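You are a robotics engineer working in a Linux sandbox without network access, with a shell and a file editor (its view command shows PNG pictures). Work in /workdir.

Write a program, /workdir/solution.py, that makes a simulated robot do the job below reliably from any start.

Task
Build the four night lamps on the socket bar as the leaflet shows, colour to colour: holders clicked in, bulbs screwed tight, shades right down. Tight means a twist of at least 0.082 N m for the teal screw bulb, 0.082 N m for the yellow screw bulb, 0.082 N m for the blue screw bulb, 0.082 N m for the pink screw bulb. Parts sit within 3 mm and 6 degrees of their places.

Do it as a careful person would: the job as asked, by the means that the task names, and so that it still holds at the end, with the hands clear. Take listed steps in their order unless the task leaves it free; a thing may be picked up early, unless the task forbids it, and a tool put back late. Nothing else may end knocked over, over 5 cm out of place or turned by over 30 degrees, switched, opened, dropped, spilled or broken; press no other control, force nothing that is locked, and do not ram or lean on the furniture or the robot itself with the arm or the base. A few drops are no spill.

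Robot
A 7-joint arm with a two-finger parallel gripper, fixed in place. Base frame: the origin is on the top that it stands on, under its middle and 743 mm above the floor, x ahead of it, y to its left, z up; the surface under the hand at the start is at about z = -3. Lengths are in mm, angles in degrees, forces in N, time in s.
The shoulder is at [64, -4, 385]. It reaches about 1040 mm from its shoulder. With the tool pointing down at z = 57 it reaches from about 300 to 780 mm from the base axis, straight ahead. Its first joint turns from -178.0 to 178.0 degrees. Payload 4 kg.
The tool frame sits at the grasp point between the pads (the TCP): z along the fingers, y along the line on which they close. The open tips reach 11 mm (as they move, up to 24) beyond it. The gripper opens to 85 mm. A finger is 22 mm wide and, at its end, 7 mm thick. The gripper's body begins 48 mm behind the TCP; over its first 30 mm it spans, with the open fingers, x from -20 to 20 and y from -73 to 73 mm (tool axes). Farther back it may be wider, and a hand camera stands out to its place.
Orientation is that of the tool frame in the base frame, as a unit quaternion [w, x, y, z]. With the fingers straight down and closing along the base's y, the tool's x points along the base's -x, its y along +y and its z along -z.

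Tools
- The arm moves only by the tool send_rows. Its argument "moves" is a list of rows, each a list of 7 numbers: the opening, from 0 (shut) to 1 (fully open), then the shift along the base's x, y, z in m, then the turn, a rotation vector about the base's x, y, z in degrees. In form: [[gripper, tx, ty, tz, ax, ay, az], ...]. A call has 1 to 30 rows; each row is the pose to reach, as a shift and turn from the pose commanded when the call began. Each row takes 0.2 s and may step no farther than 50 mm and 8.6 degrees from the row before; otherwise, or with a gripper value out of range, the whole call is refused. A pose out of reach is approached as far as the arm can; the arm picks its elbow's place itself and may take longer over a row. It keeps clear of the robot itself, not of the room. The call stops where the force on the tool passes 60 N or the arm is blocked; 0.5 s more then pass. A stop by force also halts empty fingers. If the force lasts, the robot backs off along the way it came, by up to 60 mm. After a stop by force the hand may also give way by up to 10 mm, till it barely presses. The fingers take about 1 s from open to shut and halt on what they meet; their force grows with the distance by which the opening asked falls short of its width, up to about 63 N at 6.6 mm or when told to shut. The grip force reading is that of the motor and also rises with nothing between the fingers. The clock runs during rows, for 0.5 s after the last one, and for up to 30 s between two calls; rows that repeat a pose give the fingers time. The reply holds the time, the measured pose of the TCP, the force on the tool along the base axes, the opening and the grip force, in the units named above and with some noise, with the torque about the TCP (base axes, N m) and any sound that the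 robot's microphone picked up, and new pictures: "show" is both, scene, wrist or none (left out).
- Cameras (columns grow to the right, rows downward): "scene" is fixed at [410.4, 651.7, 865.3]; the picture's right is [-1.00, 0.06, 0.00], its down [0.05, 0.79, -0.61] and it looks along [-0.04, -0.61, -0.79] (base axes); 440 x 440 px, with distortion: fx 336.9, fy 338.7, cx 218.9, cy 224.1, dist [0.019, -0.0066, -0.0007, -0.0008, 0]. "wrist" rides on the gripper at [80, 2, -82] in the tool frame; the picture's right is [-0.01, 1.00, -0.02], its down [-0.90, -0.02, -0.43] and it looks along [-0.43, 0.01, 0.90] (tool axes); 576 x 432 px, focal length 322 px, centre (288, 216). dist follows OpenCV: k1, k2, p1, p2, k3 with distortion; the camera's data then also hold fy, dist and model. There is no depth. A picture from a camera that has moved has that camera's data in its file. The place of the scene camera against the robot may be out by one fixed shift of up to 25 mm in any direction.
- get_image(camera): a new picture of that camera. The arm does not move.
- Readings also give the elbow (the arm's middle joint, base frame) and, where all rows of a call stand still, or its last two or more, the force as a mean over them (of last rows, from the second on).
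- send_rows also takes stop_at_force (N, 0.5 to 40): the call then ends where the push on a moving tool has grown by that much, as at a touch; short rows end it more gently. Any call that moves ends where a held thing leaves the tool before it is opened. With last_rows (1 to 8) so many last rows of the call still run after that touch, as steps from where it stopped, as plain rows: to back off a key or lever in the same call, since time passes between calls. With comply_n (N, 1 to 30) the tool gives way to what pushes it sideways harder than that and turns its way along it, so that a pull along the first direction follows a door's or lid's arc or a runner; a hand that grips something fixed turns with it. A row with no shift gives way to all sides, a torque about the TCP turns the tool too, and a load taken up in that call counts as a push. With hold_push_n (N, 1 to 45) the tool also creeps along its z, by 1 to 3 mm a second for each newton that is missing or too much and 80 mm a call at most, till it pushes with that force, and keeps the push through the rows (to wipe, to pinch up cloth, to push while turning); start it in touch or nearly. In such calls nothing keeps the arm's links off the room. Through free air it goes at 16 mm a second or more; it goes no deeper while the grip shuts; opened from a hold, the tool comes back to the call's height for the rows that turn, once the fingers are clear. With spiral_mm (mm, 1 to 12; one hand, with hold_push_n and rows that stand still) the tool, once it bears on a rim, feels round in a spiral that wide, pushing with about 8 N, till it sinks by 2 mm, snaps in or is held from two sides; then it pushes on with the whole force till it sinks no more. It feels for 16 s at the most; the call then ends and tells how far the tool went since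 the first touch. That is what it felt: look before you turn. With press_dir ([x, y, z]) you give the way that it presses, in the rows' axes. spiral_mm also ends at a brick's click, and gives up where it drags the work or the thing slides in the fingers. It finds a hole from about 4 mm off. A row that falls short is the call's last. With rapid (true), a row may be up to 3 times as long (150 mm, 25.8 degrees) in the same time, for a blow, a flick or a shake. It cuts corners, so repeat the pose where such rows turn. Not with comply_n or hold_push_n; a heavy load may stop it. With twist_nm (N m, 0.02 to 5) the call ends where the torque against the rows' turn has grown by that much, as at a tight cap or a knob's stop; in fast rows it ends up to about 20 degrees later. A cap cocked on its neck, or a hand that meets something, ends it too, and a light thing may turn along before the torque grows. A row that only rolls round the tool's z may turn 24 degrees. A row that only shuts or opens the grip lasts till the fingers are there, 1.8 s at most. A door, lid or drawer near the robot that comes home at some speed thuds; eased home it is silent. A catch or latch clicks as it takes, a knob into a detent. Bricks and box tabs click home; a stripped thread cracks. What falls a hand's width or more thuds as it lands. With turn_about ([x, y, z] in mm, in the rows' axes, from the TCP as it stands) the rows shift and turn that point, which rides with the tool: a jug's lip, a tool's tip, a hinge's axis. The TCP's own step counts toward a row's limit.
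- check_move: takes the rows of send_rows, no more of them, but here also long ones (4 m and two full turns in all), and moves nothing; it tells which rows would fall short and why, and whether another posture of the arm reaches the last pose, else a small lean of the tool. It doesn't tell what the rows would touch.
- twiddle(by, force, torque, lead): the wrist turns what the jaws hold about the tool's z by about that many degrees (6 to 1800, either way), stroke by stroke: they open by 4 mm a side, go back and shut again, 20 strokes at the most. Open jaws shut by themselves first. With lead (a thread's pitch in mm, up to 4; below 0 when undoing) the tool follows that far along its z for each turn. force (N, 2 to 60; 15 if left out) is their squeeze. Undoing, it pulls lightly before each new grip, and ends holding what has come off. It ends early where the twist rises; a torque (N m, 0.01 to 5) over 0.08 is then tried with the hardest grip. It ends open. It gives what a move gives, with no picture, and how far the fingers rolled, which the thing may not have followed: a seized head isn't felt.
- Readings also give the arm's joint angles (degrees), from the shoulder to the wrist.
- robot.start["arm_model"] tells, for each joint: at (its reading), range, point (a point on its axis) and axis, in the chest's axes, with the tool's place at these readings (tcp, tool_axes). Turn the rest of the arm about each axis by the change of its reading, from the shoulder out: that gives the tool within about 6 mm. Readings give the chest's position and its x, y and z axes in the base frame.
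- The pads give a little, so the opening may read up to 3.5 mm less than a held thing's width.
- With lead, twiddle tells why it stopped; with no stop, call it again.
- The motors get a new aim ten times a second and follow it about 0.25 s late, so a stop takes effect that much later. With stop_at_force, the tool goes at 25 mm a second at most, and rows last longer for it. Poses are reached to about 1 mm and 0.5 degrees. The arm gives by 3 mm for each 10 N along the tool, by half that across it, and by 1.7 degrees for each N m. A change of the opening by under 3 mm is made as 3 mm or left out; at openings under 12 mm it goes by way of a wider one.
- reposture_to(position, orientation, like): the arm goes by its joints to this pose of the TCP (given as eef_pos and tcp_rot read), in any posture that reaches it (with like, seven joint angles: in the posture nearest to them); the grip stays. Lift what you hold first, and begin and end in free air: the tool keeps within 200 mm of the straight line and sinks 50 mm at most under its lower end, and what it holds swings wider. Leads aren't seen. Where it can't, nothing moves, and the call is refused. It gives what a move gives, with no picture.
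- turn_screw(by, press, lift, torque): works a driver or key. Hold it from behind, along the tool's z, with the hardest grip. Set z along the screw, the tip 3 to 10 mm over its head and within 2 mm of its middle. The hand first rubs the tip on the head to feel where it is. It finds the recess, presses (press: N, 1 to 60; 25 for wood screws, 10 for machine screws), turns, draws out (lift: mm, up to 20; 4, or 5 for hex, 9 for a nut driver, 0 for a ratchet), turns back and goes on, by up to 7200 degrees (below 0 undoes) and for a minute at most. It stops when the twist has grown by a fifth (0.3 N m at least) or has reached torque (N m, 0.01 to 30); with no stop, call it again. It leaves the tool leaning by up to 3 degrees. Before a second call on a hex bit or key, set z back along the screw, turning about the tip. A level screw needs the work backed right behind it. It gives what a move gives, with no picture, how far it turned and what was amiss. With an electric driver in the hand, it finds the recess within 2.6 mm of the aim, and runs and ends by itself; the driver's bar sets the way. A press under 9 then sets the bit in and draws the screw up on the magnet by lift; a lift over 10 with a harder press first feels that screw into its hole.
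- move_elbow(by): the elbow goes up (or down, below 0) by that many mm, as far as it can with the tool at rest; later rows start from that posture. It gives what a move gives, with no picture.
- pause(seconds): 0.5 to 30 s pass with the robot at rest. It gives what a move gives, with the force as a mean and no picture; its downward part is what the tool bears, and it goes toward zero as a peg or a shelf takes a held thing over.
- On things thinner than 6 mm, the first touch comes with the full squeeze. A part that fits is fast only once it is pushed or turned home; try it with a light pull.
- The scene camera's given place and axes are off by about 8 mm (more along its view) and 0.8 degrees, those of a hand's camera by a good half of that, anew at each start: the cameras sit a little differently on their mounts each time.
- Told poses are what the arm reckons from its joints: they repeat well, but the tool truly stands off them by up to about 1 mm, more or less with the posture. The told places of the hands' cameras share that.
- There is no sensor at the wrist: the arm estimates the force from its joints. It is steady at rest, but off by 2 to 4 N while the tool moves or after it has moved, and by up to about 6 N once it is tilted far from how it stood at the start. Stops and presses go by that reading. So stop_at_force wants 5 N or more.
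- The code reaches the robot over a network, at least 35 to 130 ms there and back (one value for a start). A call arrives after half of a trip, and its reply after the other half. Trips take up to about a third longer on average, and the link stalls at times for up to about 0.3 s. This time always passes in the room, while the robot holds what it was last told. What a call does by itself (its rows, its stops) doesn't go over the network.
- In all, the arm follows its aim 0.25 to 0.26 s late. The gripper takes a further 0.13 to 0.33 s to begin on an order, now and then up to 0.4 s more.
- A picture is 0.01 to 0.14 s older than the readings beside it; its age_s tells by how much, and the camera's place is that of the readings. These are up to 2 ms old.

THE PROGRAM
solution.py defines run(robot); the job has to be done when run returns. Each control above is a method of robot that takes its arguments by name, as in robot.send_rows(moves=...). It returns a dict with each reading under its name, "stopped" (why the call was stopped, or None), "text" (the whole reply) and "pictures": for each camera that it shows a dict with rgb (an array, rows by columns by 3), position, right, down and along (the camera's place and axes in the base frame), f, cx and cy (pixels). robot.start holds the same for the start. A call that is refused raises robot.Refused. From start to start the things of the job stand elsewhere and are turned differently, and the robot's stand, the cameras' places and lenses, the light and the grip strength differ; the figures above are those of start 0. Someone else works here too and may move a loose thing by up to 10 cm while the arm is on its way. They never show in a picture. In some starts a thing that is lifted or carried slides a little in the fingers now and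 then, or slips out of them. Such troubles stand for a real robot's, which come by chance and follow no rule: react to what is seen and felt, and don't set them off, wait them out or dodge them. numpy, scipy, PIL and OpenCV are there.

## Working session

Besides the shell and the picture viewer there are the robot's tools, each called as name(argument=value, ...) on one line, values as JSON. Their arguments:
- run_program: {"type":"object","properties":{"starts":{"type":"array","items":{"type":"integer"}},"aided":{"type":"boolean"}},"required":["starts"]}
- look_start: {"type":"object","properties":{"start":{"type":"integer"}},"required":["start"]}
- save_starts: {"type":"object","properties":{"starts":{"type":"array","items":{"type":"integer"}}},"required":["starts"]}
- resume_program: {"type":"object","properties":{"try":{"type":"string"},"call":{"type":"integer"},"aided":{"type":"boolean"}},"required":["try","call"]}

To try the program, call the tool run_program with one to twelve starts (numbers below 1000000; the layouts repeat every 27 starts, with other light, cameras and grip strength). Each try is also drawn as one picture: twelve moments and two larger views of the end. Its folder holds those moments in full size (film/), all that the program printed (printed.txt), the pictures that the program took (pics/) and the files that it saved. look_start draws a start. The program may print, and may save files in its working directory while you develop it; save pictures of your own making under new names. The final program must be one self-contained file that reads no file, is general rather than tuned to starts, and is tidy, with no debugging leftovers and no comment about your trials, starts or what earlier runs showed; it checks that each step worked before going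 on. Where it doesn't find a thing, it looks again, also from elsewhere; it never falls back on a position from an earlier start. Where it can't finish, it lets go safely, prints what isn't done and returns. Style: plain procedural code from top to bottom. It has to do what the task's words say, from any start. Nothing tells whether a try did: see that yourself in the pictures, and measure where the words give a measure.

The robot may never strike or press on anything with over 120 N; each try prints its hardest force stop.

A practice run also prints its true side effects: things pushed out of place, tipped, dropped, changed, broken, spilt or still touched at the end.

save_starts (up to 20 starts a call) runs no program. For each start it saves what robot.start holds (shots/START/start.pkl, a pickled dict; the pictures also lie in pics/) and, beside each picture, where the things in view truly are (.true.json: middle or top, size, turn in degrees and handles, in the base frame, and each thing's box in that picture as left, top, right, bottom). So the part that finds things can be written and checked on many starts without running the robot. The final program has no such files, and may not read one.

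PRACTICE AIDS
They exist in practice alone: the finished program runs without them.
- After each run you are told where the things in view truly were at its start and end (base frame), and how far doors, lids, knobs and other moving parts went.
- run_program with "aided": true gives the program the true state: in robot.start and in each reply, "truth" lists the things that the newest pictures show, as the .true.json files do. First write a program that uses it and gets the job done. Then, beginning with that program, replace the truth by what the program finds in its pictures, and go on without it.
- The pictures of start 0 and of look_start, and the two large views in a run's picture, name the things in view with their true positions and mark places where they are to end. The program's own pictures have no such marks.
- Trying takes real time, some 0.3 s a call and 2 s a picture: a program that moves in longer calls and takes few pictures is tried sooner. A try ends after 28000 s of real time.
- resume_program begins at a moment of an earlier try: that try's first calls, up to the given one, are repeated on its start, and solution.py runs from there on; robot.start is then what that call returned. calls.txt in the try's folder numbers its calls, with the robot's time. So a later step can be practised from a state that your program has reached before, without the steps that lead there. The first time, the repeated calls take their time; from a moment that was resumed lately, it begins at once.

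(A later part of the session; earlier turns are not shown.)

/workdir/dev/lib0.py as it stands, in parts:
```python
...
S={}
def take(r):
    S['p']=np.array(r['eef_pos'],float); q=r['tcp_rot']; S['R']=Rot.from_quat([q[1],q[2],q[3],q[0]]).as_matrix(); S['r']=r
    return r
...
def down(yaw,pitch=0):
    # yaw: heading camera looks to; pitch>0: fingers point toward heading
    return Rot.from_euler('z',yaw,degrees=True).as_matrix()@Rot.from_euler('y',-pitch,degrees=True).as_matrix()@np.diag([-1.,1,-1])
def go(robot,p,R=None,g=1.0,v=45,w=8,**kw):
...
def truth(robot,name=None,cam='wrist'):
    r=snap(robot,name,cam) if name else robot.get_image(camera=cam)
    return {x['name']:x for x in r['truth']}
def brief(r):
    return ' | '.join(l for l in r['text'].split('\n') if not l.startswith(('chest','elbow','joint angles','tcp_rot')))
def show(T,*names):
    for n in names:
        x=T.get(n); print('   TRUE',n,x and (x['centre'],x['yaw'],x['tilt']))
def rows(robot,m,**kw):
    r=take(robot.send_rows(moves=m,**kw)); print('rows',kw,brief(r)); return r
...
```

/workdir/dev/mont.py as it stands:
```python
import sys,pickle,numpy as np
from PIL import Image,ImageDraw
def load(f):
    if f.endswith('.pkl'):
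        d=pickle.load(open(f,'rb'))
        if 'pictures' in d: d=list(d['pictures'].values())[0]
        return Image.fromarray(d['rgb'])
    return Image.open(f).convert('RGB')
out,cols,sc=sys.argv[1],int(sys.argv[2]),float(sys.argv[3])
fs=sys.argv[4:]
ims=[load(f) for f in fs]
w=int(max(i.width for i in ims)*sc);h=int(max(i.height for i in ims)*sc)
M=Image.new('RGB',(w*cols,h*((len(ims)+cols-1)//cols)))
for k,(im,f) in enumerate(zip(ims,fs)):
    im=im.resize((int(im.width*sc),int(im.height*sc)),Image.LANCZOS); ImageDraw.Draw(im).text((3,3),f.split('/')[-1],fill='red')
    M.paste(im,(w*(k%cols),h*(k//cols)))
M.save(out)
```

View /workdir/view/a.png

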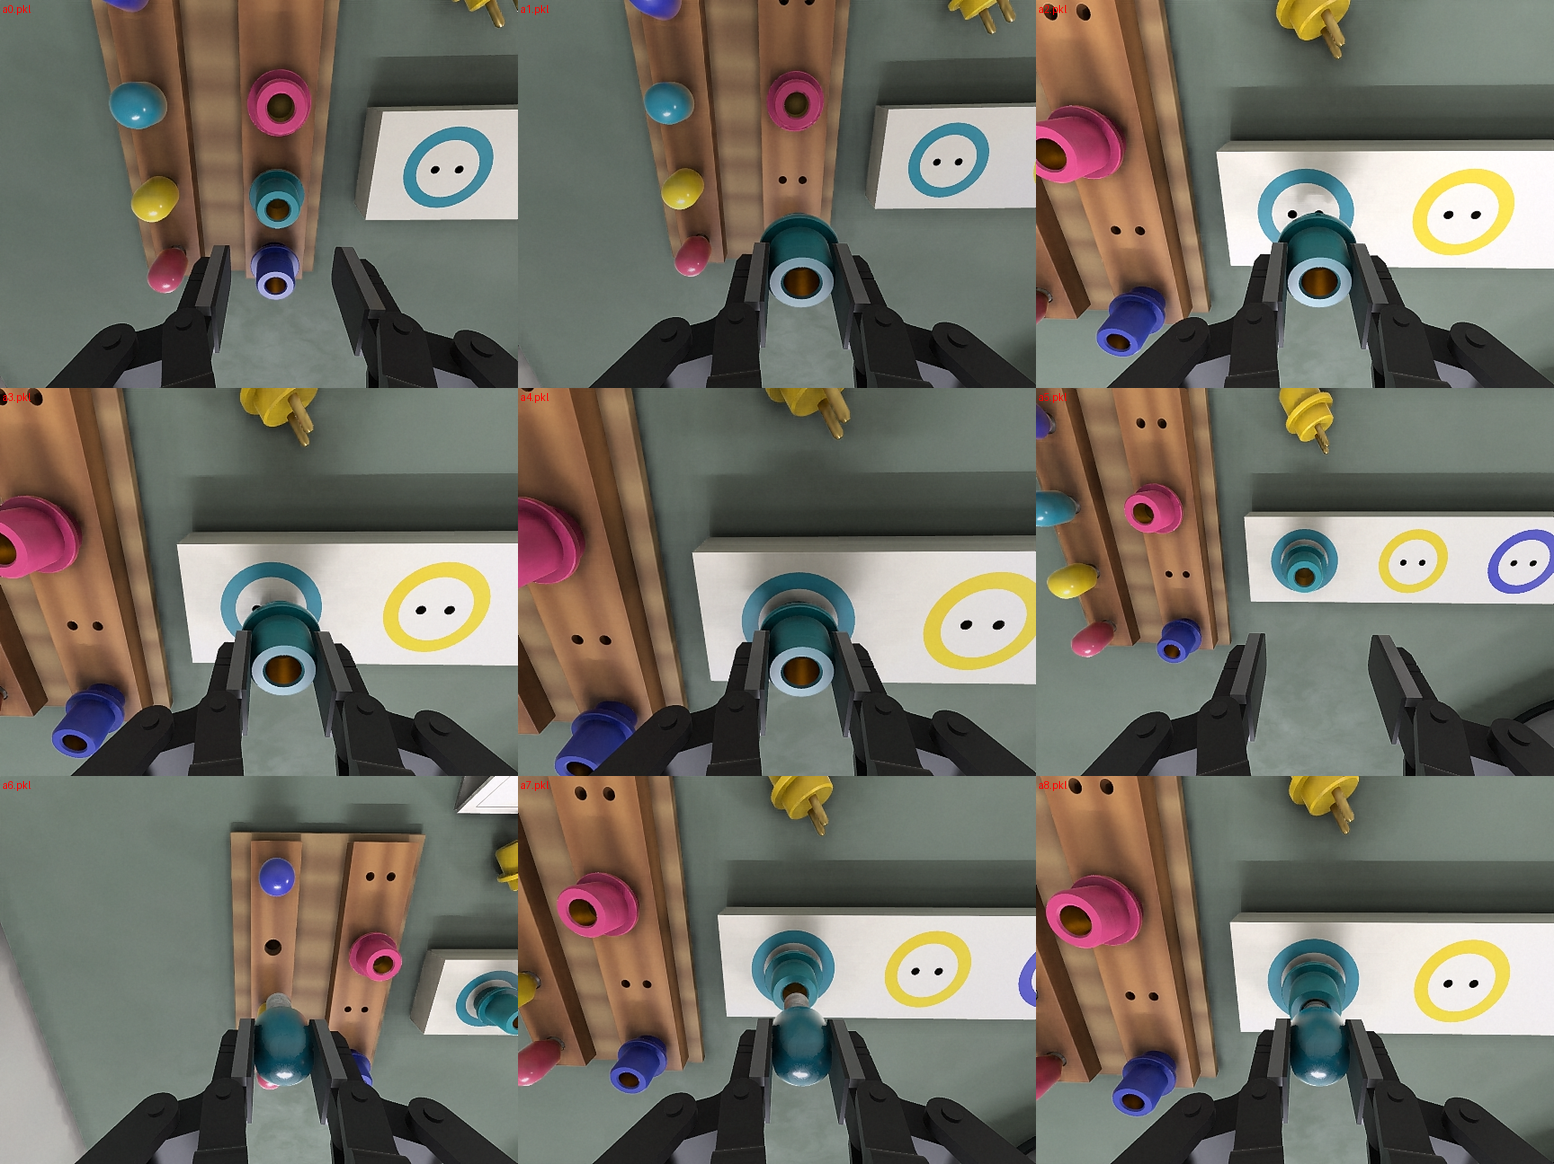

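```bash
cd /workdir; cat dev/lib0.py > solution.py; cat >> solution.py <<'E'
def q(robot,m,**kw):
    r=take(robot.send_rows(moves=m,**kw)); print('  ',np.round(m[-1],3),kw,'t',r['time_s'],r['eef_pos'],'yaw %.1f'%np.degrees(np.arctan2(S['R'][1,0],S['R'][0,0])),'F',r['force'],'T',r['wrist_torque'],r['finger_gap'],r['gripper_force'],r.get('heard'),r['stopped'])
def run(robot):
    take(robot.start)
    g=23/85;o=40/85
    q(robot,[[o,0,0,0,0,0,0]]); show(truth(robot),'teal screw bulb')
    for k in range(5):
        q(robot,[[o,0,0,0,0,0,20*(i+1)] for i in range(9 if k else 5)])
        q(robot,[[g,0,0,0,0,0,0]])
        for j in range(4):
            q(robot,[[g,0,0,-0.0003*(i+1)/6,0,0,-7.5*(i+1)] for i in range(6)])
            if j%2: show(truth(robot),'teal screw bulb')
        q(robot,[[o,0,0,0,0,0,0]])
E
```

```text
(no output)
```

resume_program(try="005_start3", call=30, aided=true)

```text
start 3: the program ran to its end; ended at 112 s after 47 calls; force stops 0; side effects: the hand isn't clear of lamps holder teal; picture: runs/006_start3/film.png
truly, at the start (base frame, mm): socket bar middle [375.0, -11.0, 9.0], turned -130.0 degrees; teal mini shade middle [275.0, -260.0, 34.0], turned 125.0 degrees; yellow mini shade middle [158.0, -198.0, 34.0], turned -135.0 degrees; blue mini shade middle [-5.0, -353.0, 25.0], turned -154.0 degrees; pink mini shade middle [155.0, -358.0, 34.0], turned -43.0 degrees; teal plug-in holder middle [533.0, 204.0, 30.0], turned -131.0 degrees; teal screw bulb middle [636.0, 227.0, 30.0], turned 67.0 degrees; yellow plug-in holder middle [552.0, 25.0, 14.0], turned -27.0 degrees; yellow screw bulb middle [589.0, 268.0, 30.0], turned -77.0 degrees; blue plug-in holder middle [486.0, 245.0, 30.0], turned -131.0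 degrees; blue screw bulb middle [684.0, 186.0, 30.0], turned -129.0 degrees; pink plug-in holder middle [581.0, 163.0, 30.0], turned -131.0 degrees; pink screw bulb middle [541.0, 309.0, 30.0], turned -152.0 degrees; bulb board middle [585.0, 216.0, 7.0], turned -131.0 degrees
truly, at the end (base frame, mm): socket bar middle [375.0, -11.0, 9.0], turned -130.0 degrees; teal mini shade middle [275.0, -260.0, 34.0], turned 125.0 degrees; yellow mini shade middle [158.0, -198.0, 34.0], turned -135.0 degrees; blue mini shade middle [-5.0, -353.0, 25.0], turned -154.0 degrees; pink mini shade middle [155.0, -358.0, 34.0], turned -43.0 degrees; teal plug-in holder middle [468.0, 101.0, 35.0], turned -130.0 degrees; teal screw bulb middle [468.0, 101.0, 73.0], turned -167.0 degrees; yellow plug-in holder middle [552.0, 25.0, 14.0], turned -27.0 degrees; yellow screw bulb middle [589.0, 268.0, 30.0], turned -77.0 degrees; blue plug-in holder middle [486.0, 245.0, 30.0], turned -131.0 degrees; blue screw bulb middle [684.0, 186.0, 30.0], turned -129.0 degrees; pink plug-in holder middle [581.0, 163.0, 30.0], turned -131.0 degrees; pink screw bulb middle [541.0, 309.0, 30.0], turned -152.0 degrees; bulb board middle [585.0, 216.0, 7.0], turned -131.0 degrees; night lamp leaflet middle [557.0, -190.0, 133.0], turned -131.0 degrees
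.04] 40.0 0.1 None None
   [  0.471   0.      0.      0.      0.      0.    180.   ] {} t 88.6 [467.3, 100.4, 102.0] yaw 60.3 F [-0.4, 1.3, 0.5] T [-0.1, -0.19, 0.04] 40.0 0.0 None None
   [0.271 0.    0.    0.    0.    0.    0.   ] {} t 90.2 [467.4, 100.7, 102.4] yaw 60.1 F [0.4, 1.2, 1.1] T [-0.14, -0.04, 0.02] 26.0 14.3 None None
   [  0.271   0.      0.     -0.      0.      0.    -45.   ] {} t 92.0 [467.2, 100.8, 102.0] yaw 14.9 F [-0.5, 2.1, 1.0] T [-0.34, -0.12, -0.01] 26.0 13.1 None None
   [  0.271   0.      0.     -0.      0.      0.    -45.   ] {} t 94.4 [467.3, 101.2, 101.9] yaw -29.7 F [0.7, 2.2, 0.9] T [-0.21, -0.31, 0.04] 25.7 15.2 None None
   TRUE teal screw bulb ([467.0, 101.0, 73.0], -167.0, 1)
   [  0.271   0.      0.     -0.      0.      0.    -45.   ] {} t 96.3 [466.9, 100.7, 101.3] yaw -74.6 F [1.0, 1.0, 1.5] T [-0.02, -0.02, 0.34] 26.0 18.3 None None
   [  0.271   0.      0.     -0.      0.      0.    -45.   ] {} t 98.1 [467.1, 100.9, 101.1] yaw -119.7 F [-0.1, 2.5, 2.7] T [-0.29, -0.09, 0.14] 25.7 16.2 None None
   TRUE teal screw bulb ([467.0, 102.0, 73.0], -167.0, 0)
   [0.471 0.    0.    0.    0.    0.    0.   ] {} t 99.5 [467.1, 100.7, 100.8] yaw -119.7 F [-1.0, -0.1, 1.5] T [0.07, -0.14, -0.04] 40.9 0.1 None None
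   [  0.471   0.      0.      0.      0.      0.    180.   ] {} t 102.3 [467.2, 100.7, 100.6] yaw 60.3 F [-0.3, 1.3, 1.1] T [-0.17, -0.08, 0.11] 40.9 0.1 None None
   [0.271 0.    0.    0.    0.    0.    0.   ] {} t 103.5 [467.2, 100.7, 100.6] yaw 60.1 F [-0.4, 1.3, 1.2] T [-0.21, -0.08, 0.13] 25.7 14.0 None None
   [  0.271   0.      0.     -0.      0.      0.    -45.   ] {} t 105.3 [467.1, 101.2, 100.8] yaw 15.4 F [-2.0, 1.6, 0.8] T [0.11, -0.17, 0.26] 26.0 17.3 None None
   [  0.271   0.      0.     -0.      0.      0.    -45.   ] {} t 107.1 [467.1, 101.3, 100.7] yaw -29.7 F [-2.0, 0.9, 2.3] T [-0.2, -0.36, 0.1] 25.7 14.6 None None
   TRUE teal screw bulb ([467.0, 101.0, 73.0], -167.0, 0)
   [  0.271   0.      0.     -0.      0.      0.    -45.   ] {} t 109.1 [467.0, 101.1, 100.4] yaw -74.3 F [1.2, 2.5, 4.0] T [-0.23, 0.01, 0.32] 26.0 16.9 None None
   [  0.271   0.      0.     -0.      0.      0.    -45.   ] {} t 110.9 [467.2, 100.5, 99.9] yaw -119.7 F [0.2, 0.9, 2.4] T [-0.23, -0.05, 0.15] 25.7 13.8 None None
   TRUE teal screw bulb ([468.0, 101.0, 73.0], -167.0, 0)
   [0.471 0.    0.    0.    0.    0.    0.   ] {} t 112.2 [467.2, 100.5, 99.9] yaw -119.7 F [0.6, 1.0, 1.7] T [-0.23, -0.04, 0.03] 39.7 0.1 None None
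```

```bash
cd /workdir; head -30 runs/006_start3/printed.txt | sed 's/^ *\[[^]]*\] {}//'
```

```text
 t 47.4 [467.0, 101.1, 105.5] yaw -39.7 F [-1.1, -0.2, 0.3] T [0.07, -0.21, -0.01] 39.7 0.1 None None
   TRUE teal screw bulb ([468.0, 101.0, 78.0], 67.0, 0)
 t 49.5 [467.4, 101.1, 105.6] yaw 60.3 F [-1.7, 0.7, 0.7] T [0.11, -0.27, 0.04] 39.7 0.0 None None
 t 50.7 [467.2, 100.8, 105.7] yaw 60.2 F [-1.2, 0.7, 0.7] T [0.09, -0.17, 0.09] 26.0 15.6 None None
 t 52.6 [467.2, 100.8, 105.4] yaw 15.1 F [-0.4, 0.2, 1.7] T [0.19, -0.12, -0.1] 26.0 15.5 None None
 t 54.4 [467.1, 101.5, 105.1] yaw -29.8 F [-0.2, 1.2, 1.2] T [0.09, -0.11, 0.1] 26.0 15.5 None None
   TRUE teal screw bulb ([468.0, 101.0, 77.0], -23.0, 0)
 t 56.3 [466.7, 100.9, 104.7] yaw -74.8 F [0.1, 0.4, 2.5] T [0.09, -0.02, -0.01] 26.0 15.5 None None
 t 58.1 [466.9, 101.1, 104.3] yaw -120.1 F [0.3, 0.5, 1.4] T [0.0, -0.05, 0.03] 26.0 15.5 None None
   TRUE teal screw bulb ([467.0, 101.0, 77.0], -113.0, 1)
 t 59.5 [466.8, 101.2, 104.3] yaw -119.7 F [0.0, 0.1, 2.2] T [0.12, -0.06, 0.06] 40.0 0.1 None None
 t 62.3 [466.7, 100.4, 104.4] yaw 60.5 F [-3.0, -0.3, 1.4] T [-0.05, -0.48, 0.03] 40.0 0.0 None None
 t 63.7 [466.9, 100.5, 104.4] yaw 60.4 F [-2.1, -0.3, 1.4] T [0.04, -0.42, 0.05] 26.0 14.3 None None
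 t 65.5 [467.1, 100.5, 104.0] yaw 14.9 F [-1.6, 0.1, 1.1] T [-0.01, 0.18, 0.12] 26.0 14.3 None None
 t 67.3 [467.6, 101.2, 103.7] yaw -30.0 F [-0.8, -0.5, -0.2] T [-0.03, -0.18, 0.04] 26.0 14.3 None None
   TRUE teal screw bulb ([467.0, 101.0, 76.0], 157.0, 0)
 t 69.3 [467.4, 101.4, 103.3] yaw -75.0 F [-0.5, 1.0, 0.5] T [-0.12, 0.06, 0.14] 26.0 14.0 None None
 t 71.1 [467.1, 100.9, 102.9] yaw -120.1 F [0.3, 0.0, 2.0] T [-0.06, 0.03, 0.16] 26.0 13.8 None None
   TRUE teal screw bulb ([467.0, 101.0, 75.0], 67.0, 0)
 t 72.5 [467.1, 100.9, 102.9] yaw -119.9 F [0.2, -0.1, 1.9] T [-0.07, 0.05, 0.18] 40.0 0.0 None None
 t 75.3 [466.7, 100.7, 102.7] yaw 60.5 F [-1.9, 0.2, 1.2] T [0.03, -0.23, 0.05] 40.0 0.0 None None
 t 76.7 [467.2, 100.6, 102.9] yaw 60.0 F [-0.2, 0.7, 1.4] T [-0.19, -0.08, 0.12] 26.0 13.3 None None
 t 78.5 [467.2, 100.6, 102.5] yaw 15.3 F [0.5, -0.9, 2.3] T [0.11, -0.07, -0.02] 26.0 13.6 None None
 t 80.3 [467.4, 101.1, 102.4] yaw -29.7 F [-0.8, -0.1, 2.6] T [0.27, -0.07, 0.04] 26.0 13.7 None None
   TRUE teal screw bulb ([468.0, 101.0, 74.0], -23.0, 0)
 t 82.2 [467.0, 100.8, 102.0] yaw -74.7 F [0.0, 1.8, 0.3] T [-0.16, 0.0, -0.1] 26.0 13.4 None None
 t 84.1 [466.9, 100.9, 101.5] yaw -120.1 F [-1.5, -0.4, 2.0] T [0.08, -0.34, 0.03] 26.0 13.7 None None
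   TRUE teal screw bulb ([467.0, 101.0, 74.0], -113.0, 1)
 t 85.8 [466.9, 100.9, 101.4] yaw -119.9 F [-1.5, -0.4, 2.0] T [0.09, -0.37, 0.04] 40.0 0.1 None None
 t 88.6 [467.3, 100.4, 102.0] yaw 60.3 F [-0.4, 1.3, 0.5] T [-0.1, -0.19, 0.04] 40.0 0.0 None None
```

```bash
cd /workdir; tail -3 runs/006_start3/calls.txt; cat >> dev/lib0.py <<'E'
def q(robot,m,**kw):
    r=take(robot.send_rows(moves=m,**kw)); print('  ',kw or '','t',r['time_s'],r['eef_pos'],'yaw %.1f'%np.degrees(np.arctan2(S['R'][1,0],S['R'][0,0])),'F',r['force'],'T',r['wrist_torque'],r['finger_gap'],r['gripper_force'],r.get('heard') or '',r['stopped'] or '')
    return r
E
cat dev/lib0.py > solution.py; cat >> solution.py <<'E'
def run(robot):
    take(robot.start)
    o=40/85
    for i in range(4): print(robot.pause(seconds=2)['wrist_torque'],end='')
    for g in [25/85,21/85,0]:
        q(robot,[[o,0,0,0,0,0,20*(i+1)] for i in range(6)])
        q(robot,[[g,0,0,0,0,0,0]])
        q(robot,[[g,0,0,0,0,0,-2*(i+1)] for i in range(20)],twist_nm=0.15)
        for i in range(4): print(robot.pause(seconds=0.5)['wrist_torque'],end='')
        show(truth(robot),'teal screw bulb')
        for j in range(2):
            q(robot,[[g,0,0,0,0,0,-7.5*(i+1)] for i in range(6)])
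            show(truth(robot),'teal screw bulb','teal plug-in holder','socket bar')
        q(robot,[[o,0,0,0,0,0,0]])
E
```

```text
75 110.9 s send_rows
76 111.0 s get_image
77 112.2 s send_rows
```

resume_program(try="006_start3", call=77, aided=true)

```text
start 3: the program ran to its end; ended at 168 s after 43 calls; force stops 0; side effects: the hand isn't clear of lamps holder teal; picture: runs/007_start3/film.png
truly, at the start (base frame, mm): socket bar middle [375.0, -11.0, 9.0], turned -130.0 degrees; teal mini shade middle [275.0, -260.0, 34.0], turned 125.0 degrees; yellow mini shade middle [158.0, -198.0, 34.0], turned -135.0 degrees; blue mini shade middle [-5.0, -353.0, 25.0], turned -154.0 degrees; pink mini shade middle [155.0, -358.0, 34.0], turned -43.0 degrees; teal plug-in holder middle [533.0, 204.0, 30.0], turned -131.0 degrees; teal screw bulb middle [636.0, 227.0, 30.0], turned 67.0 degrees; yellow plug-in holder middle [552.0, 25.0, 14.0], turned -27.0 degrees; yellow screw bulb middle [589.0, 268.0, 30.0], turned -77.0 degrees; blue plug-in holder middle [486.0, 245.0, 30.0], turned -131.0 degrees; blue screw bulb middle [684.0, 186.0, 30.0], turned -129.0 degrees; pink plug-in holder middle [581.0, 163.0, 30.0], turned -131.0 degrees; pink screw bulb middle [541.0, 309.0, 30.0], turned -152.0 degrees; bulb board middle [585.0, 216.0, 7.0], turned -131.0 degrees
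truly, at the end (base frame, mm): socket bar middle [375.0, -11.0, 9.0], turned -130.0 degrees; teal mini shade middle [275.0, -260.0, 34.0], turned 125.0 degrees; yellow mini shade middle [158.0, -198.0, 34.0], turned -135.0 degrees; blue mini shade middle [-5.0, -353.0, 25.0], turned -154.0 degrees; pink mini shade middle [155.0, -358.0, 34.0], turned -43.0 degrees; teal plug-in holder middle [468.0, 101.0, 35.0], turned -130.0 degrees; teal screw bulb middle [468.0, 101.0, 73.0], turned -167.0 degrees; yellow plug-in holder middle [552.0, 25.0, 14.0], turned -27.0 degrees; yellow screw bulb middle [589.0, 268.0, 30.0], turned -77.0 degrees; blue plug-in holder middle [486.0, 245.0, 30.0], turned -131.0 degrees; blue screw bulb middle [684.0, 186.0, 30.0], turned -129.0 degrees; pink plug-in holder middle [581.0, 163.0, 30.0], turned -131.0 degrees; pink screw bulb middle [541.0, 309.0, 30.0], turned -152.0 degrees; bulb board middle [585.0, 216.0, 7.0], turned -131.0 degrees; night lamp leaflet middle [557.0, -190.0, 133.0], turned -131.0 degrees
.0, 101.0, 35.0], -130.0, 0)
   TRUE socket bar ([375.0, -11.0, 9.0], -130.0, 0)
    t 138.4 [467.3, 101.2, 99.8] yaw -96.2 F [-0.1, 0.6, 1.9] T [0.01, -0.1, 0.04] 39.7 0.1  
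    t 140.5 [467.2, 101.6, 99.1] yaw 24.1 F [-0.6, 0.9, 2.2] T [-0.01, -0.11, -0.01] 39.7 0.0  
    t 142.4 [467.2, 100.7, 99.0] yaw 23.9 F [0.2, 1.1, 1.8] T [-0.18, -0.12, -0.05] 25.7 32.0  
   {'twist_nm': 0.15} t 143.4 [467.3, 100.8, 99.0] yaw 23.2 F [-1.3, -1.4, 0.8] T [0.28, -0.3, 0.2] 25.7 32.1  stopped in row 2: the torque grew by the amount asked; the commanded pose is now the measured one
[0.29, -0.31, 0.18][0.32, -0.31, 0.2][0.3, -0.29, 0.18][0.31, -0.27, 0.2]   TRUE teal screw bulb ([468.0, 101.0, 73.0], -168.0, 0)
    t 149.7 [467.3, 101.2, 98.9] yaw -21.5 F [-0.7, 3.2, 1.5] T [-0.32, -0.12, 0.38] 26.0 34.1  
   TRUE teal screw bulb ([467.0, 101.0, 73.0], -168.0, 0)
   TRUE teal plug-in holder ([467.0, 101.0, 35.0], -131.0, 0)
   TRUE socket bar ([375.0, -11.0, 9.0], -130.0, 0)
    t 151.7 [467.3, 101.5, 99.1] yaw -66.3 F [0.3, 2.6, 0.0] T [0.01, -0.09, 0.51] 25.7 31.1  
   TRUE teal screw bulb ([467.0, 101.0, 73.0], -169.0, 0)
   TRUE teal plug-in holder ([467.0, 101.0, 35.0], -132.0, 0)
   TRUE socket bar ([375.0, -11.0, 9.0], -130.0, 0)
    t 153.0 [467.4, 100.5, 99.2] yaw -67.2 F [-1.2, 0.7, 1.0] T [-0.1, -0.21, 0.07] 40.3 0.0  
    t 155.0 [467.5, 100.4, 98.8] yaw 53.3 F [-1.5, 0.5, 2.4] T [-0.03, -0.27, 0.08] 40.3 0.1  
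    t 156.7 [467.3, 100.7, 99.9] yaw 53.0 F [-0.9, 0.6, 1.2] T [-0.12, -0.09, 0.08] 26.0 68.9  
   {'twist_nm': 0.15} t 157.7 [467.4, 101.0, 99.9] yaw 52.2 F [1.3, 1.1, 0.8] T [-0.13, 0.17, 0.2] 26.0 68.2  stopped in row 3: the torque grew by the amount asked; the commanded pose is now the measured one
[-0.11, 0.18, 0.16][-0.12, 0.13, 0.19][-0.11, 0.18, 0.17][-0.12, 0.19, 0.18]   TRUE teal screw bulb ([468.0, 101.0, 73.0], -168.0, 0)
    t 164.1 [467.1, 101.3, 99.5] yaw 7.6 F [-1.5, 2.4, 0.9] T [0.02, 0.01, 0.49] 26.0 68.9  
   TRUE teal screw bulb ([468.0, 101.0, 73.0], -170.0, 0)
   TRUE teal plug-in holder ([468.0, 101.0, 35.0], -132.0, 0)
   TRUE socket bar ([375.0, -11.0, 9.0], -130.0, 0)
    t 166.0 [467.6, 100.8, 99.5] yaw -36.9 F [-1.5, 0.8, 1.4] T [-0.08, -0.4, 0.61] 25.7 69.0  
   TRUE teal screw bulb ([468.0, 101.0, 73.0], -171.0, 0)
   TRUE teal plug-in holder ([468.0, 101.0, 35.0], -133.0, 0)
   TRUE socket bar ([375.0, -11.0, 9.0], -130.0, 0)
    t 167.5 [467.8, 100.8, 99.5] yaw -37.9 F [-1.9, 0.0, 0.6] T [-0.09, -0.34, 0.01] 40.0 0.0
```

```bash
cd /workdir; head -10 runs/007_start3/printed.txt | grep -v 'TRUE [st].* [hb][oa]' | cut -c1-220; cat dev/lib0.py > solution.py; cat >> solution.py <<'E'
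def run(robot):
    take(robot.start)
    o=40/85
    q(robot,[[o,0,0,0,0,0,20*(i+1)] for i in range(4)])
    r=take(robot.twiddle(by=200,force=15,torque=0.12,lead=2.8)); print(brief(r)); show(truth(robot),'teal screw bulb')
    go(robot,S['p']+[0,0,100],g=o); truth(robot,'a0')
    p=np.array([275,-260,34.]); R=down(125)
    go(robot,[330,-150,220],R)
    go(robot,p+[0,0,130],R); truth(robot,'a1')
    go(robot,p+[0,0,25],R,v=15); truth(robot,'a2')
    for g in [60,56,52,48]: q(robot,[[g/85,0,0,0,0,0,0]])
    g=48/85
    go(robot,p+[0,0,170],R,g,v=15); show(truth(robot,'a3'),'teal mini shade')
    R=down(140)
    go(robot,[375,-11,200],R,g)
    go(robot,[468,101,200],R,g)
    go(robot,[468,101,170],R,g); T=truth(robot,'a4'); show(T,'teal mini shade')
    d=np.array([468,101,0])-T['teal mini shade']['centre']; d[2]=0
    go(robot,S['p']+d,R,g)
    q(robot,[[g,0,0,-0.004*(i+1),0,0,0] for i in range(20)],stop_at_force=6); show(truth(robot,'a5'),'teal mini shade')
    q(robot,[[1,0,0,0,0,0,0]]); show(truth(robot,'a6'),'teal mini shade')
    q(robot,[[g,0,0,0,0,0,0]])
    rows(robot,[[g,0,0,0,0,0,0]]*5,hold_push_n=20,spiral_mm=3); show(truth(robot,'a7'),'teal mini shade')
    q(robot,[[1,0,0,0,0,0,0]])
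    go(robot,S['p']+[0,0,80],R); show(truth(robot,'a8'),'teal mini shade')
E
```

```text
[-0.22, -0.02, 0.07][-0.22, -0.04, 0.04][-0.22, -0.03, 0.05][-0.24, -0.04, 0.09]    t 124.8 [467.0, 100.9, 99.6] yaw 0.3 F [-1.2, -0.7, 0.0] T [0.16, -0.28, 0.11] 39.7 0.1  
    t 126.0 [467.5, 101.1, 99.6] yaw 0.1 F [-0.2, 0.1, 1.5] T [0.08, -0.14, 0.07] 25.7 3.9  
   {'twist_nm': 0.15} t 127.5 [467.2, 101.1, 99.6] yaw -6.2 F [-0.3, 0.3, 1.0] T [0.12, -0.14, 0.12] 25.7 4.8  stopped in row 5: the torque grew by the amount asked; the commanded pose is now the measured one
[0.11, -0.16, 0.13][0.12, -0.15, 0.11][0.1, -0.12, 0.13][0.11, -0.14, 0.12]   TRUE teal screw bulb ([467.0, 101.0, 73.0], -167.0, 0)
    t 134.4 [467.0, 101.3, 99.5] yaw -51.1 F [0.8, 0.6, 0.4] T [-0.1, 0.06, 0.03] 34.1 1.0  
   TRUE teal screw bulb ([467.0, 101.0, 73.0], -167.0, 0)
    t 136.9 [467.3, 101.2, 99.8] yaw -95.8 F [0.1, 0.2, 2.1] T [-0.02, -0.12, 0.22] 25.7 11.7  
   TRUE teal screw bulb ([467.0, 101.0, 73.0], -168.0, 0)
```

resume_program(try="006_start3", call=77, aided=true)

```text
start 3: the program ran to its end; ended at 177 s after 31 calls; force stops 0; side effects: none; picture: runs/008_start3/film.png
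truly, at the start (base frame, mm): socket bar middle [375.0, -11.0, 9.0], turned -130.0 degrees; teal mini shade middle [275.0, -260.0, 34.0], turned 125.0 degrees; yellow mini shade middle [158.0, -198.0, 34.0], turned -135.0 degrees; blue mini shade middle [-5.0, -353.0, 25.0], turned -154.0 degrees; pink mini shade middle [155.0, -358.0, 34.0], turned -43.0 degrees; teal plug-in holder middle [533.0, 204.0, 30.0], turned -131.0 degrees; teal screw bulb middle [636.0, 227.0, 30.0], turned 67.0 degrees; yellow plug-in holder middle [552.0, 25.0, 14.0], turned -27.0 degrees; yellow screw bulb middle [589.0, 268.0, 30.0], turned -77.0 degrees; blue plug-in holder middle [486.0, 245.0, 30.0], turned -131.0 degrees; blue screw bulb middle [684.0, 186.0, 30.0], turned -129.0 degrees; pink plug-in holder middle [581.0, 163.0, 30.0], turned -131.0 degrees; pink screw bulb middle [541.0, 309.0, 30.0], turned -152.0 degrees; bulb board middle [585.0, 216.0, 7.0], turned -131.0 degrees
truly, at the end (base frame, mm): socket bar middle [375.0, -11.0, 9.0], turned -130.0 degrees; teal mini shade middle [468.0, 100.0, 73.0], turned 139.0 degrees; yellow mini shade middle [158.0, -198.0, 34.0], turned -135.0 degrees; blue mini shade middle [-5.0, -353.0, 25.0], turned -154.0 degrees; pink mini shade middle [155.0, -358.0, 34.0], turned -43.0 degrees; teal screw bulb middle [468.0, 101.0, 73.0], turned -167.0 degrees; yellow plug-in holder middle [552.0, 25.0, 14.0], turned -27.0 degrees; yellow screw bulb middle [589.0, 268.0, 30.0], turned -77.0 degrees; blue plug-in holder middle [486.0, 245.0, 30.0], turned -131.0 degrees; blue screw bulb middle [684.0, 186.0, 30.0], turned -129.0 degrees; pink plug-in holder middle [581.0, 163.0, 30.0], turned -131.0 degrees; pink screw bulb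 middle [541.0, 309.0, 30.0], turned -152.0 degrees; bulb board middle [585.0, 216.0, 7.0], turned -131.0 degrees; night lamp leaflet middle [557.0, -190.0, 133.0], turned -131.0 degrees
03] 60.5 0.1  
    t 135.9 [274.9, -259.9, 58.9] yaw -55.1 F [-1.0, 1.6, 0.2] T [-0.15, -0.23, 0.03] 56.7 1.6  
    t 137.1 [274.9, -259.9, 59.1] yaw -55.1 F [-1.1, 1.6, 0.6] T [-0.16, -0.24, 0.01] 56.7 35.3  
    t 138.3 [274.9, -260.0, 59.1] yaw -55.1 F [-1.0, 1.6, 0.3] T [-0.15, -0.23, 0.02] 56.7 66.8  
go [ 275. -260.  204.] err [ 0.4 -0.2  0.3] [-0.1 -0.1  0. ] None [-36.8, 22.8, 17.7, 123.7, -11.6, 35.1, 7.7] F [1.2, -0.3, 0.8] gap 56.7 66.8 t 140.9 real 3.2
   TRUE teal mini shade ([276.0, -260.0, 179.0], 125.0, 0)
go [375 -11 200] err [-0.1 -0.4 -0.3] [ 0.5 -0.  -0.2] None [7.5, 21.1, 12.0, 127.9, -7.3, 31.7, -30.0] F [-0.1, 0.8, 0.4] gap 56.7 66.5 t 143.6 real 2.9
go [468 101 200] err [ 0.5  0.8 -1.2] [ 0.2 -0.2 -0.1] None [21.9, 30.9, 11.3, 108.5, -8.6, 41.4, -45.7] F [-1.3, 0.8, 0.2] gap 56.7 66.7 t 145.0 real 1.7
go [468 101 170] err [-0.2  0.5  1.7] [-0.2  0.4  0.2] None [21.0, 33.6, 10.4, 110.7, -10.0, 36.1, -44.6] F [-0.4, 0.0, 1.4] gap 56.7 66.7 t 146.6 real 1.8
   TRUE teal mini shade ([468.0, 101.0, 146.0], 140.0, 1)
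go [467.8 101.5 171.7] err [ 0.2 -0.1 -0.4] [-0.1 -0.1  0.3] None [20.9, 33.9, 10.3, 110.1, -10.0, 36.9, -44.5] F [-0.3, -0.5, 1.1] gap 56.7 66.4 t 147.5 real 0.9
   {'stop_at_force': 6} t 152.1 [467.9, 101.1, 102.2] yaw -40.3 F [-1.0, 0.2, 1.9] T [-0.1, 0.01, 0.03] 56.7 66.7  stopped in row 20: the force on the tool changed by as much as was asked; the commanded pose now lies on the row's line, as far along as the tool got
   TRUE teal mini shade ([468.0, 101.0, 77.0], 140.0, 0)
    t 153.6 [468.0, 101.2, 102.2] yaw -40.3 F [-0.3, 0.4, 1.5] T [-0.06, -0.08, 0.03] 85.2 0.0  
   TRUE teal mini shade ([468.0, 101.0, 73.0], 140.0, 0)
    t 156.0 [467.9, 101.2, 102.4] yaw -39.9 F [0.0, 0.4, 1.2] T [-0.12, 0.03, 0.03] 56.4 66.4  
rows {'hold_push_n': 20, 'spiral_mm': 3} time_s: 173.2 | eef_pos: [468.2, 99.6, 102.6] | force: [-1.0, 5.6, 7.9] | mean force: [-1.78, 1.02, 8.94] | wrist_torque: [-0.08, -0.16, 0.07] | finger_gap: 56.4 | gripper_force: 66.7 | joints allow a turn about the tool's z of: [180.0, -290.0] | the tool went since the first touch: [0.0, -1.6, 0.1]
   TRUE teal mini shade ([468.0, 100.0, 73.0], 139.0, 1)
    t 175.4 [467.8, 99.7, 102.7] yaw -40.9 F [-0.7, 1.1, -0.8] T [-0.25, -0.11, -0.03] 85.2 0.0  
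go [467.8  99.7 182.7] err [-1.  -3.7 -3.6] [ 0.4 -0.2 -0.8] None [21.3, 32.9, 11.4, 110.1, -9.4, 38.1, -43.5] F [0.4, 0.7, -0.4] gap 85.2 0.0 t 176.4 real 0.8
   TRUE teal mini shade ([468.0, 100.0, 73.0], 139.0, 1)
```

```bash
cd /workdir/runs/008_start3; head -8 printed.txt | cut -c1-700;  python3 /workdir/dev/mont.py /workdir/view/a.png 3 0.8 a[023458].pkl
```

```text
    t 113.9 [467.9, 101.2, 100.1] yaw -39.4 F [-0.9, 0.9, -0.2] T [-0.13, -0.18, -0.07] 39.7 0.1  
time_s: 126.0 | eef_pos: [467.0, 101.3, 100.0] | force: [0.2, -1.1, 1.8] | mean force: [0.41, -0.94, 1.72] | wrist_torque: [0.11, 0.01, -0.03] | finger_gap: 38.1 | gripper_force: 0.0 | fingers rolled: 1.0 | strokes: 2 | stopped: the twist at the wrist rose to the torque asked for
   TRUE teal screw bulb ([467.0, 101.0, 73.0], -167.0, 0)
go [467.  101.3 200. ] err [-0.3 -0.1  0.7] [0. 0. 0.] None [21.5, 30.6, 11.1, 108.8, -8.9, 41.6, -46.1] F [-0.2, 0.3, 0.4] gap 41.2 0.1 t 127.5 real 0.9
go [ 330 -150  220] err [-0.2 -0.4 -0.5] [-0.   0.2  0. ] None [-14.6, 17.8, 18.4, 127.8, -9.6, 35.6, -15.1] F [0.2, -0.7, 0.8] gap 85.2 0.1 t 129.8 real 1.5
go [ 275. -260.  164.] err [ 0.1  0.2 -0.4] [-0.1  0.1  0. ] None [-39.8, 28.4, 14.4, 126.2, -15.2, 26.9, 11.1] F [0.5, -0.8, 0.8] gap 85.2 0.0 t 131.2 real 0.9
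go [ 275. -260.   59.] err [-0.1  0.  -0.2] [-0.1 -0.1  0.1] None [-47.7, 45.3, 3.9, 127.7, -20.6, 7.7, 15.8] F [-1.2, 1.5, 0.3] gap 85.2 0.0 t 133.3 real 1.3
    t 134.8 [274.8, -259.9, 58.9] yaw -55.1 F [-1.2, 1.6, 0.2] T [-0.14, -0.22, 0.03] 60.5 0.1  
```

View /workdir/view/a.png

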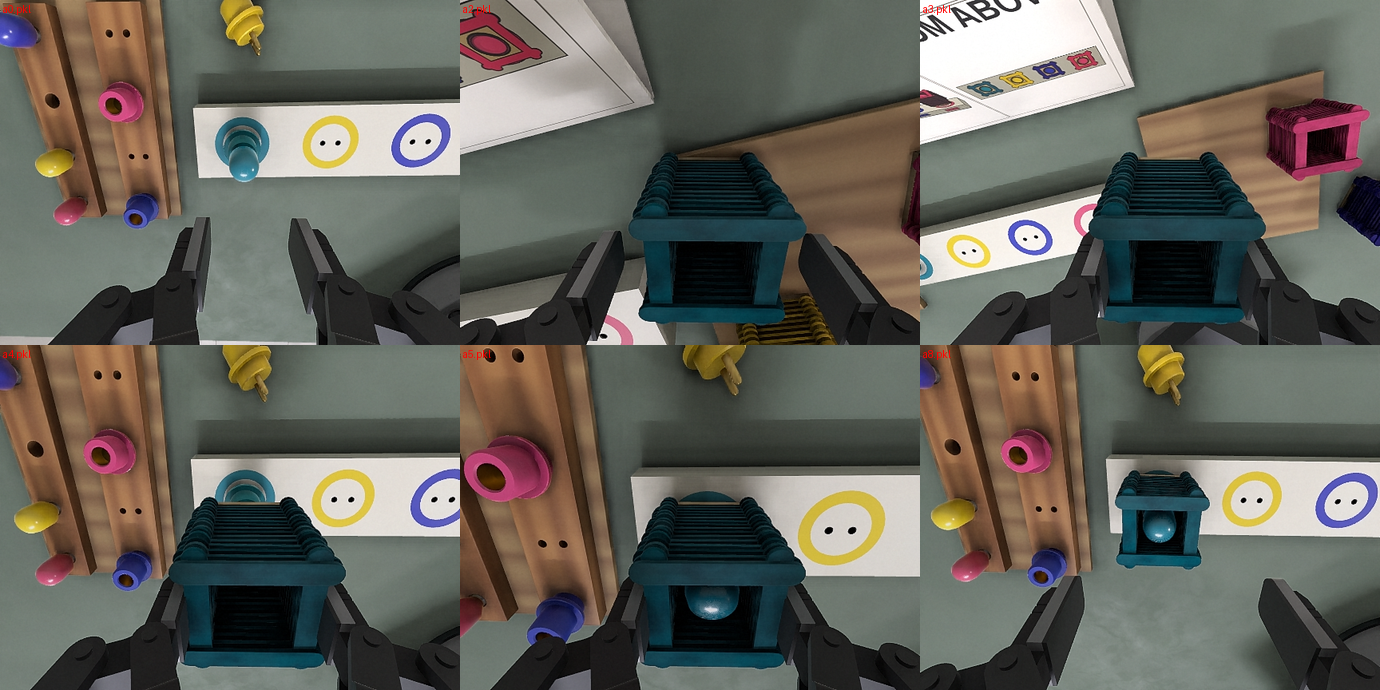

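```bash
cd /workdir; cat > /tmp/z.py <<'E'
import pickle,numpy as np
from PIL import Image,ImageDraw
from scipy.spatial.transform import Rotation as Rot
M=Image.new('RGB',(1200,800))
for i,k in enumerate([0,4,7,8,9,17]):
    d=pickle.load(open(f'shots/{k}/start.pkl','rb')); c=d['pictures']['scene']
    def pr(p):
        v=np.array(p)-c['position']; z=v@c['along']; return c['cx']+c['f']*(v@c['right'])/z,c['cy']+c['f']*(v@c['down'])/z,z
    x,y,z=pr(d['pictures']['wrist']['position']); h=int(150*c['f']/z)
    im=Image.fromarray((255*(c['rgb']/255.)**0.7).astype('uint8')).crop((int(x)-h,int(y)-h,int(x)+h,int(y)+h)).resize((400,400),Image.BICUBIC)
    ImageDraw.Draw(im).ellipse((197,197,203,203),outline='red')
    M.paste(im,(400*(i%3),400*(i//3)))
M.save('view/a.png')
E
python3 /tmp/z.py; sed -n 8,14p runs/005_start3/calls.txt
cat dev/lib0.py > solution.py; cat >> solution.py <<'E'
def run(robot):
    take(robot.start)
    n='teal plug-in holder'
    for dx,dy,yaw in [(0,0,0),(1.5,0,0),(0,2.5,0),(0,0,8),(0,0,14),(0,0,20)]:
        T=truth(robot); e=T[n]['yaw']+130
        cur=np.degrees(np.arctan2(S['R'][1,0],S['R'][0,0]))+180
        R=down(cur-e+yaw)
        for k in range(2): take(robot.send_rows(moves=[[0,*((np.array([468.2+dx,100.9+dy,90])-S['p'])*(i+1)/4000),*(Rot.from_matrix(R@S['R'].T).as_rotvec(degrees=True)*(i+1)/4)] for i in range(4)]))
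        print('TEST',dx,dy,yaw)
        for k in range(4):
            q(robot,[[0,0,0,-0.001*(i+1),0,0,0] for i in range(3)])
        show(truth(robot),n)
        take(robot.send_rows(moves=[[0,0,0,0.006*(i+1),0,0,0] for i in range(2)]))
    T=truth(robot); e=T[n]['yaw']+130
    R=down(np.degrees(np.arctan2(S['R'][1,0],S['R'][0,0]))+180-e)
    go(robot,[468.2,100.9,90],R,0);go(robot,[468.2,100.9,90],R,0); go(robot,[468.2,100.9,78],R,0,v=2)
    for k in range(9):
        q(robot,[[0,0,0,-0.001*(i+1),0,0,0] for i in range(2)])
    show(truth(robot),n)
    q(robot,[[0,0,0,0.002*(i+1),0,0,0] for i in range(4)])
    for k in range(2):
        q(robot,[[0,0.001*(i+1),0,0,0,0,0] for i in range(2)])
    show(truth(robot),n,'socket bar')
    q(robot,[[0,-0.002*(i+1),0,0,0,0,0] for i in range(2)])
    for k in range(5):
        q(robot,[[0,0,0,0.001*(i+1),0,0,0] for i in range(2)])
    show(truth(robot),n,'socket bar')
E
```

```text
8 16.5 s send_rows
9 16.6 s get_image
10 18.0 s send_rows
11 19.1 s send_rows
12 19.2 s get_image
13 21.2 s send_rows
14 21.4 s get_image
```

View /workdir/view/a.png

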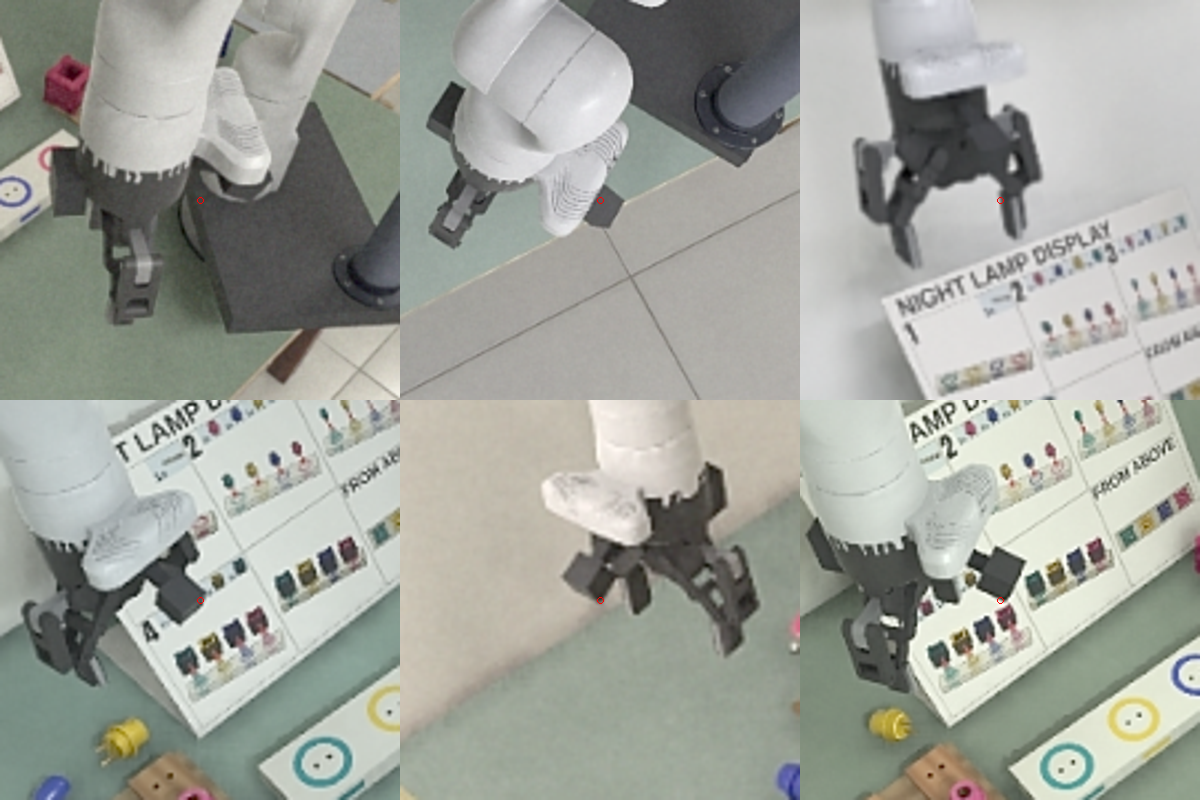

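resume_program(try="005_start3", call=11, aided=true)

```text
start 3: the program ran to its end; ended at 96 s after 79 calls; force stops 0; side effects: lamps holder teal is still touched; picture: runs/009_start3/film.png
truly, at the start (base frame, mm): socket bar middle [375.0, -11.0, 9.0], turned -130.0 degrees; teal mini shade middle [275.0, -260.0, 34.0], turned 125.0 degrees; yellow mini shade middle [158.0, -198.0, 34.0], turned -135.0 degrees; blue mini shade middle [-5.0, -353.0, 25.0], turned -154.0 degrees; pink mini shade middle [155.0, -358.0, 34.0], turned -43.0 degrees; teal plug-in holder middle [533.0, 204.0, 30.0], turned -131.0 degrees; teal screw bulb middle [636.0, 227.0, 30.0], turned 67.0 degrees; yellow plug-in holder middle [552.0, 25.0, 14.0], turned -27.0 degrees; yellow screw bulb middle [589.0, 268.0, 30.0], turned -77.0 degrees; blue plug-in holder middle [486.0, 245.0, 30.0], turned -131.0 degrees; blue screw bulb middle [684.0, 186.0, 30.0], turned -129.0 degrees; pink plug-in holder middle [581.0, 163.0, 30.0], turned -131.0 degrees; pink screw bulb middle [541.0, 309.0, 30.0], turned -152.0 degrees; bulb board middle [585.0, 216.0, 7.0], turned -131.0 degrees
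truly, at the end (base frame, mm): socket bar middle [375.0, -12.0, 13.0], turned -130.0 degrees; teal mini shade middle [275.0, -260.0, 34.0], turned 125.0 degrees; yellow mini shade middle [158.0, -198.0, 34.0], turned -135.0 degrees; blue mini shade middle [-5.0, -353.0, 25.0], turned -154.0 degrees; pink mini shade middle [155.0, -358.0, 34.0], turned -43.0 degrees; teal plug-in holder middle [468.0, 100.0, 42.0], turned -130.0 degrees; teal screw bulb middle [636.0, 227.0, 30.0], turned 67.0 degrees; yellow plug-in holder middle [552.0, 25.0, 14.0], turned -27.0 degrees; yellow screw bulb middle [589.0, 268.0, 30.0], turned -77.0 degrees; blue plug-in holder middle [486.0, 245.0, 30.0], turned -131.0 degrees; blue screw bulb middle [684.0, 186.0, 30.0], turned -129.0 degrees; pink plug-in holder middle [581.0, 163.0, 30.0], turned -131.0 degrees; pink screw bulb middle [541.0, 309.0, 30.0], turned -152.0 degrees; bulb board middle [585.0, 216.0, 7.0], turned -131.0 degrees; night lamp leaflet middle [557.0, -190.0, 133.0], turned -131.0 degrees; round printing block middle [391.0, 293.0, -309.0], turned -131.0 degrees
.0], -110.0, 1)
go [468.2 100.9  90. ] err [-0.1  0.2  0.2] [ 0.  -0.3 -0.3] None [31.6, 46.3, 26.1, 112.4, -38.9, 30.5, -18.2] F [-1.5, 0.4, 1.2] gap 29.1 68.6 t 74.2 real 1.6
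go [468.2 100.9  90. ] err [-0.4  0.7 -0.2] [-0.1  0.1  0.1] None [31.5, 46.2, 25.8, 113.0, -39.5, 29.6, -18.1] F [-1.5, 0.3, 0.7] gap 29.1 69.1 t 75.0 real 1.0
go [468.2 100.9  78. ] err [ 0.  -0.1  0.5] [-0.3 -0.1 -0. ] None [30.2, 47.6, 24.4, 112.6, -40.2, 28.6, -17.1] F [-1.7, 1.7, 4.4] gap 29.1 69.1 t 76.8 real 2.4
    t 77.8 [468.2, 100.6, 77.3] yaw -40.5 F [-2.2, 3.6, 4.2] T [-0.1, -0.09, 0.05] 29.1 68.4  
    t 78.8 [468.0, 100.8, 75.5] yaw -40.5 F [-1.2, 1.0, 6.8] T [0.05, 0.01, 0.05] 29.1 68.7  
    t 79.8 [468.1, 100.6, 75.0] yaw -40.5 F [-1.1, 1.6, 8.7] T [0.2, 0.11, 0.07] 29.1 68.3  
    t 80.8 [467.9, 100.6, 74.1] yaw -40.5 F [-1.6, 0.9, 12.0] T [0.18, 0.11, 0.1] 29.1 68.4  
    t 81.8 [468.3, 100.6, 73.0] yaw -40.5 F [-2.8, 0.2, 15.5] T [0.26, 0.13, 0.0] 29.1 68.7  
    t 82.9 [468.0, 100.8, 69.3] yaw -40.5 F [-1.6, 2.7, 8.8] T [0.17, 0.16, 0.09] 29.1 68.8 snap 
    t 83.9 [468.0, 100.9, 69.1] yaw -40.5 F [-2.6, 2.5, 12.6] T [0.18, 0.18, 0.07] 29.1 68.9  
    t 84.9 [468.0, 100.9, 69.1] yaw -40.5 F [-4.1, 2.4, 18.1] T [-0.06, 0.19, 0.0] 29.1 68.5  
    t 85.9 [468.0, 100.9, 69.1] yaw -40.5 F [-5.9, 1.7, 23.5] T [0.11, 0.17, 0.0] 29.1 69.1  
   TRUE teal plug-in holder ([468.0, 101.0, 35.0], -130.0, 0)
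    t 87.5 [468.0, 100.9, 69.1] yaw -40.4 F [-0.7, 2.9, 2.9] T [0.1, -0.05, 0.07] 29.1 68.0  
    t 88.5 [468.2, 100.9, 69.1] yaw -40.5 F [-3.7, 2.4, 4.2] T [0.16, -0.02, 0.06] 29.1 68.9  
    t 89.5 [468.5, 100.9, 69.2] yaw -40.5 F [-6.8, 1.6, 5.0] T [0.07, -0.01, 0.03] 29.1 67.9  
   TRUE teal plug-in holder ([468.0, 101.0, 35.0], -130.0, 1)
   TRUE socket bar ([375.0, -11.0, 9.0], -130.0, 0)
    t 90.7 [468.2, 100.9, 69.2] yaw -40.5 F [-0.6, 2.8, 3.5] T [0.01, 0.13, 0.07] 29.1 68.1  
    t 91.7 [468.1, 100.9, 69.2] yaw -40.5 F [0.8, 3.2, -1.2] T [0.04, 0.05, 0.08] 29.1 69.1  
    t 92.7 [468.5, 100.3, 69.2] yaw -40.5 F [1.2, 2.0, -5.5] T [0.19, -0.21, -0.04] 29.1 68.2  
    t 93.7 [468.8, 100.1, 71.5] yaw -40.5 F [0.8, 1.0, -5.4] T [0.03, -0.15, 0.04] 29.1 68.5  
    t 94.8 [468.6, 100.0, 73.9] yaw -40.5 F [-1.4, 0.2, -5.0] T [-0.01, -0.28, 0.02] 29.1 67.8  
    t 95.8 [468.4, 100.2, 75.7] yaw -40.5 F [-0.5, 0.2, -5.0] T [-0.19, -0.09, -0.04] 29.1 68.5  
   TRUE teal plug-in holder ([468.0, 100.0, 42.0], -130.0, 0)
   TRUE socket bar ([375.0, -12.0, 13.0], -130.0, 1)
```

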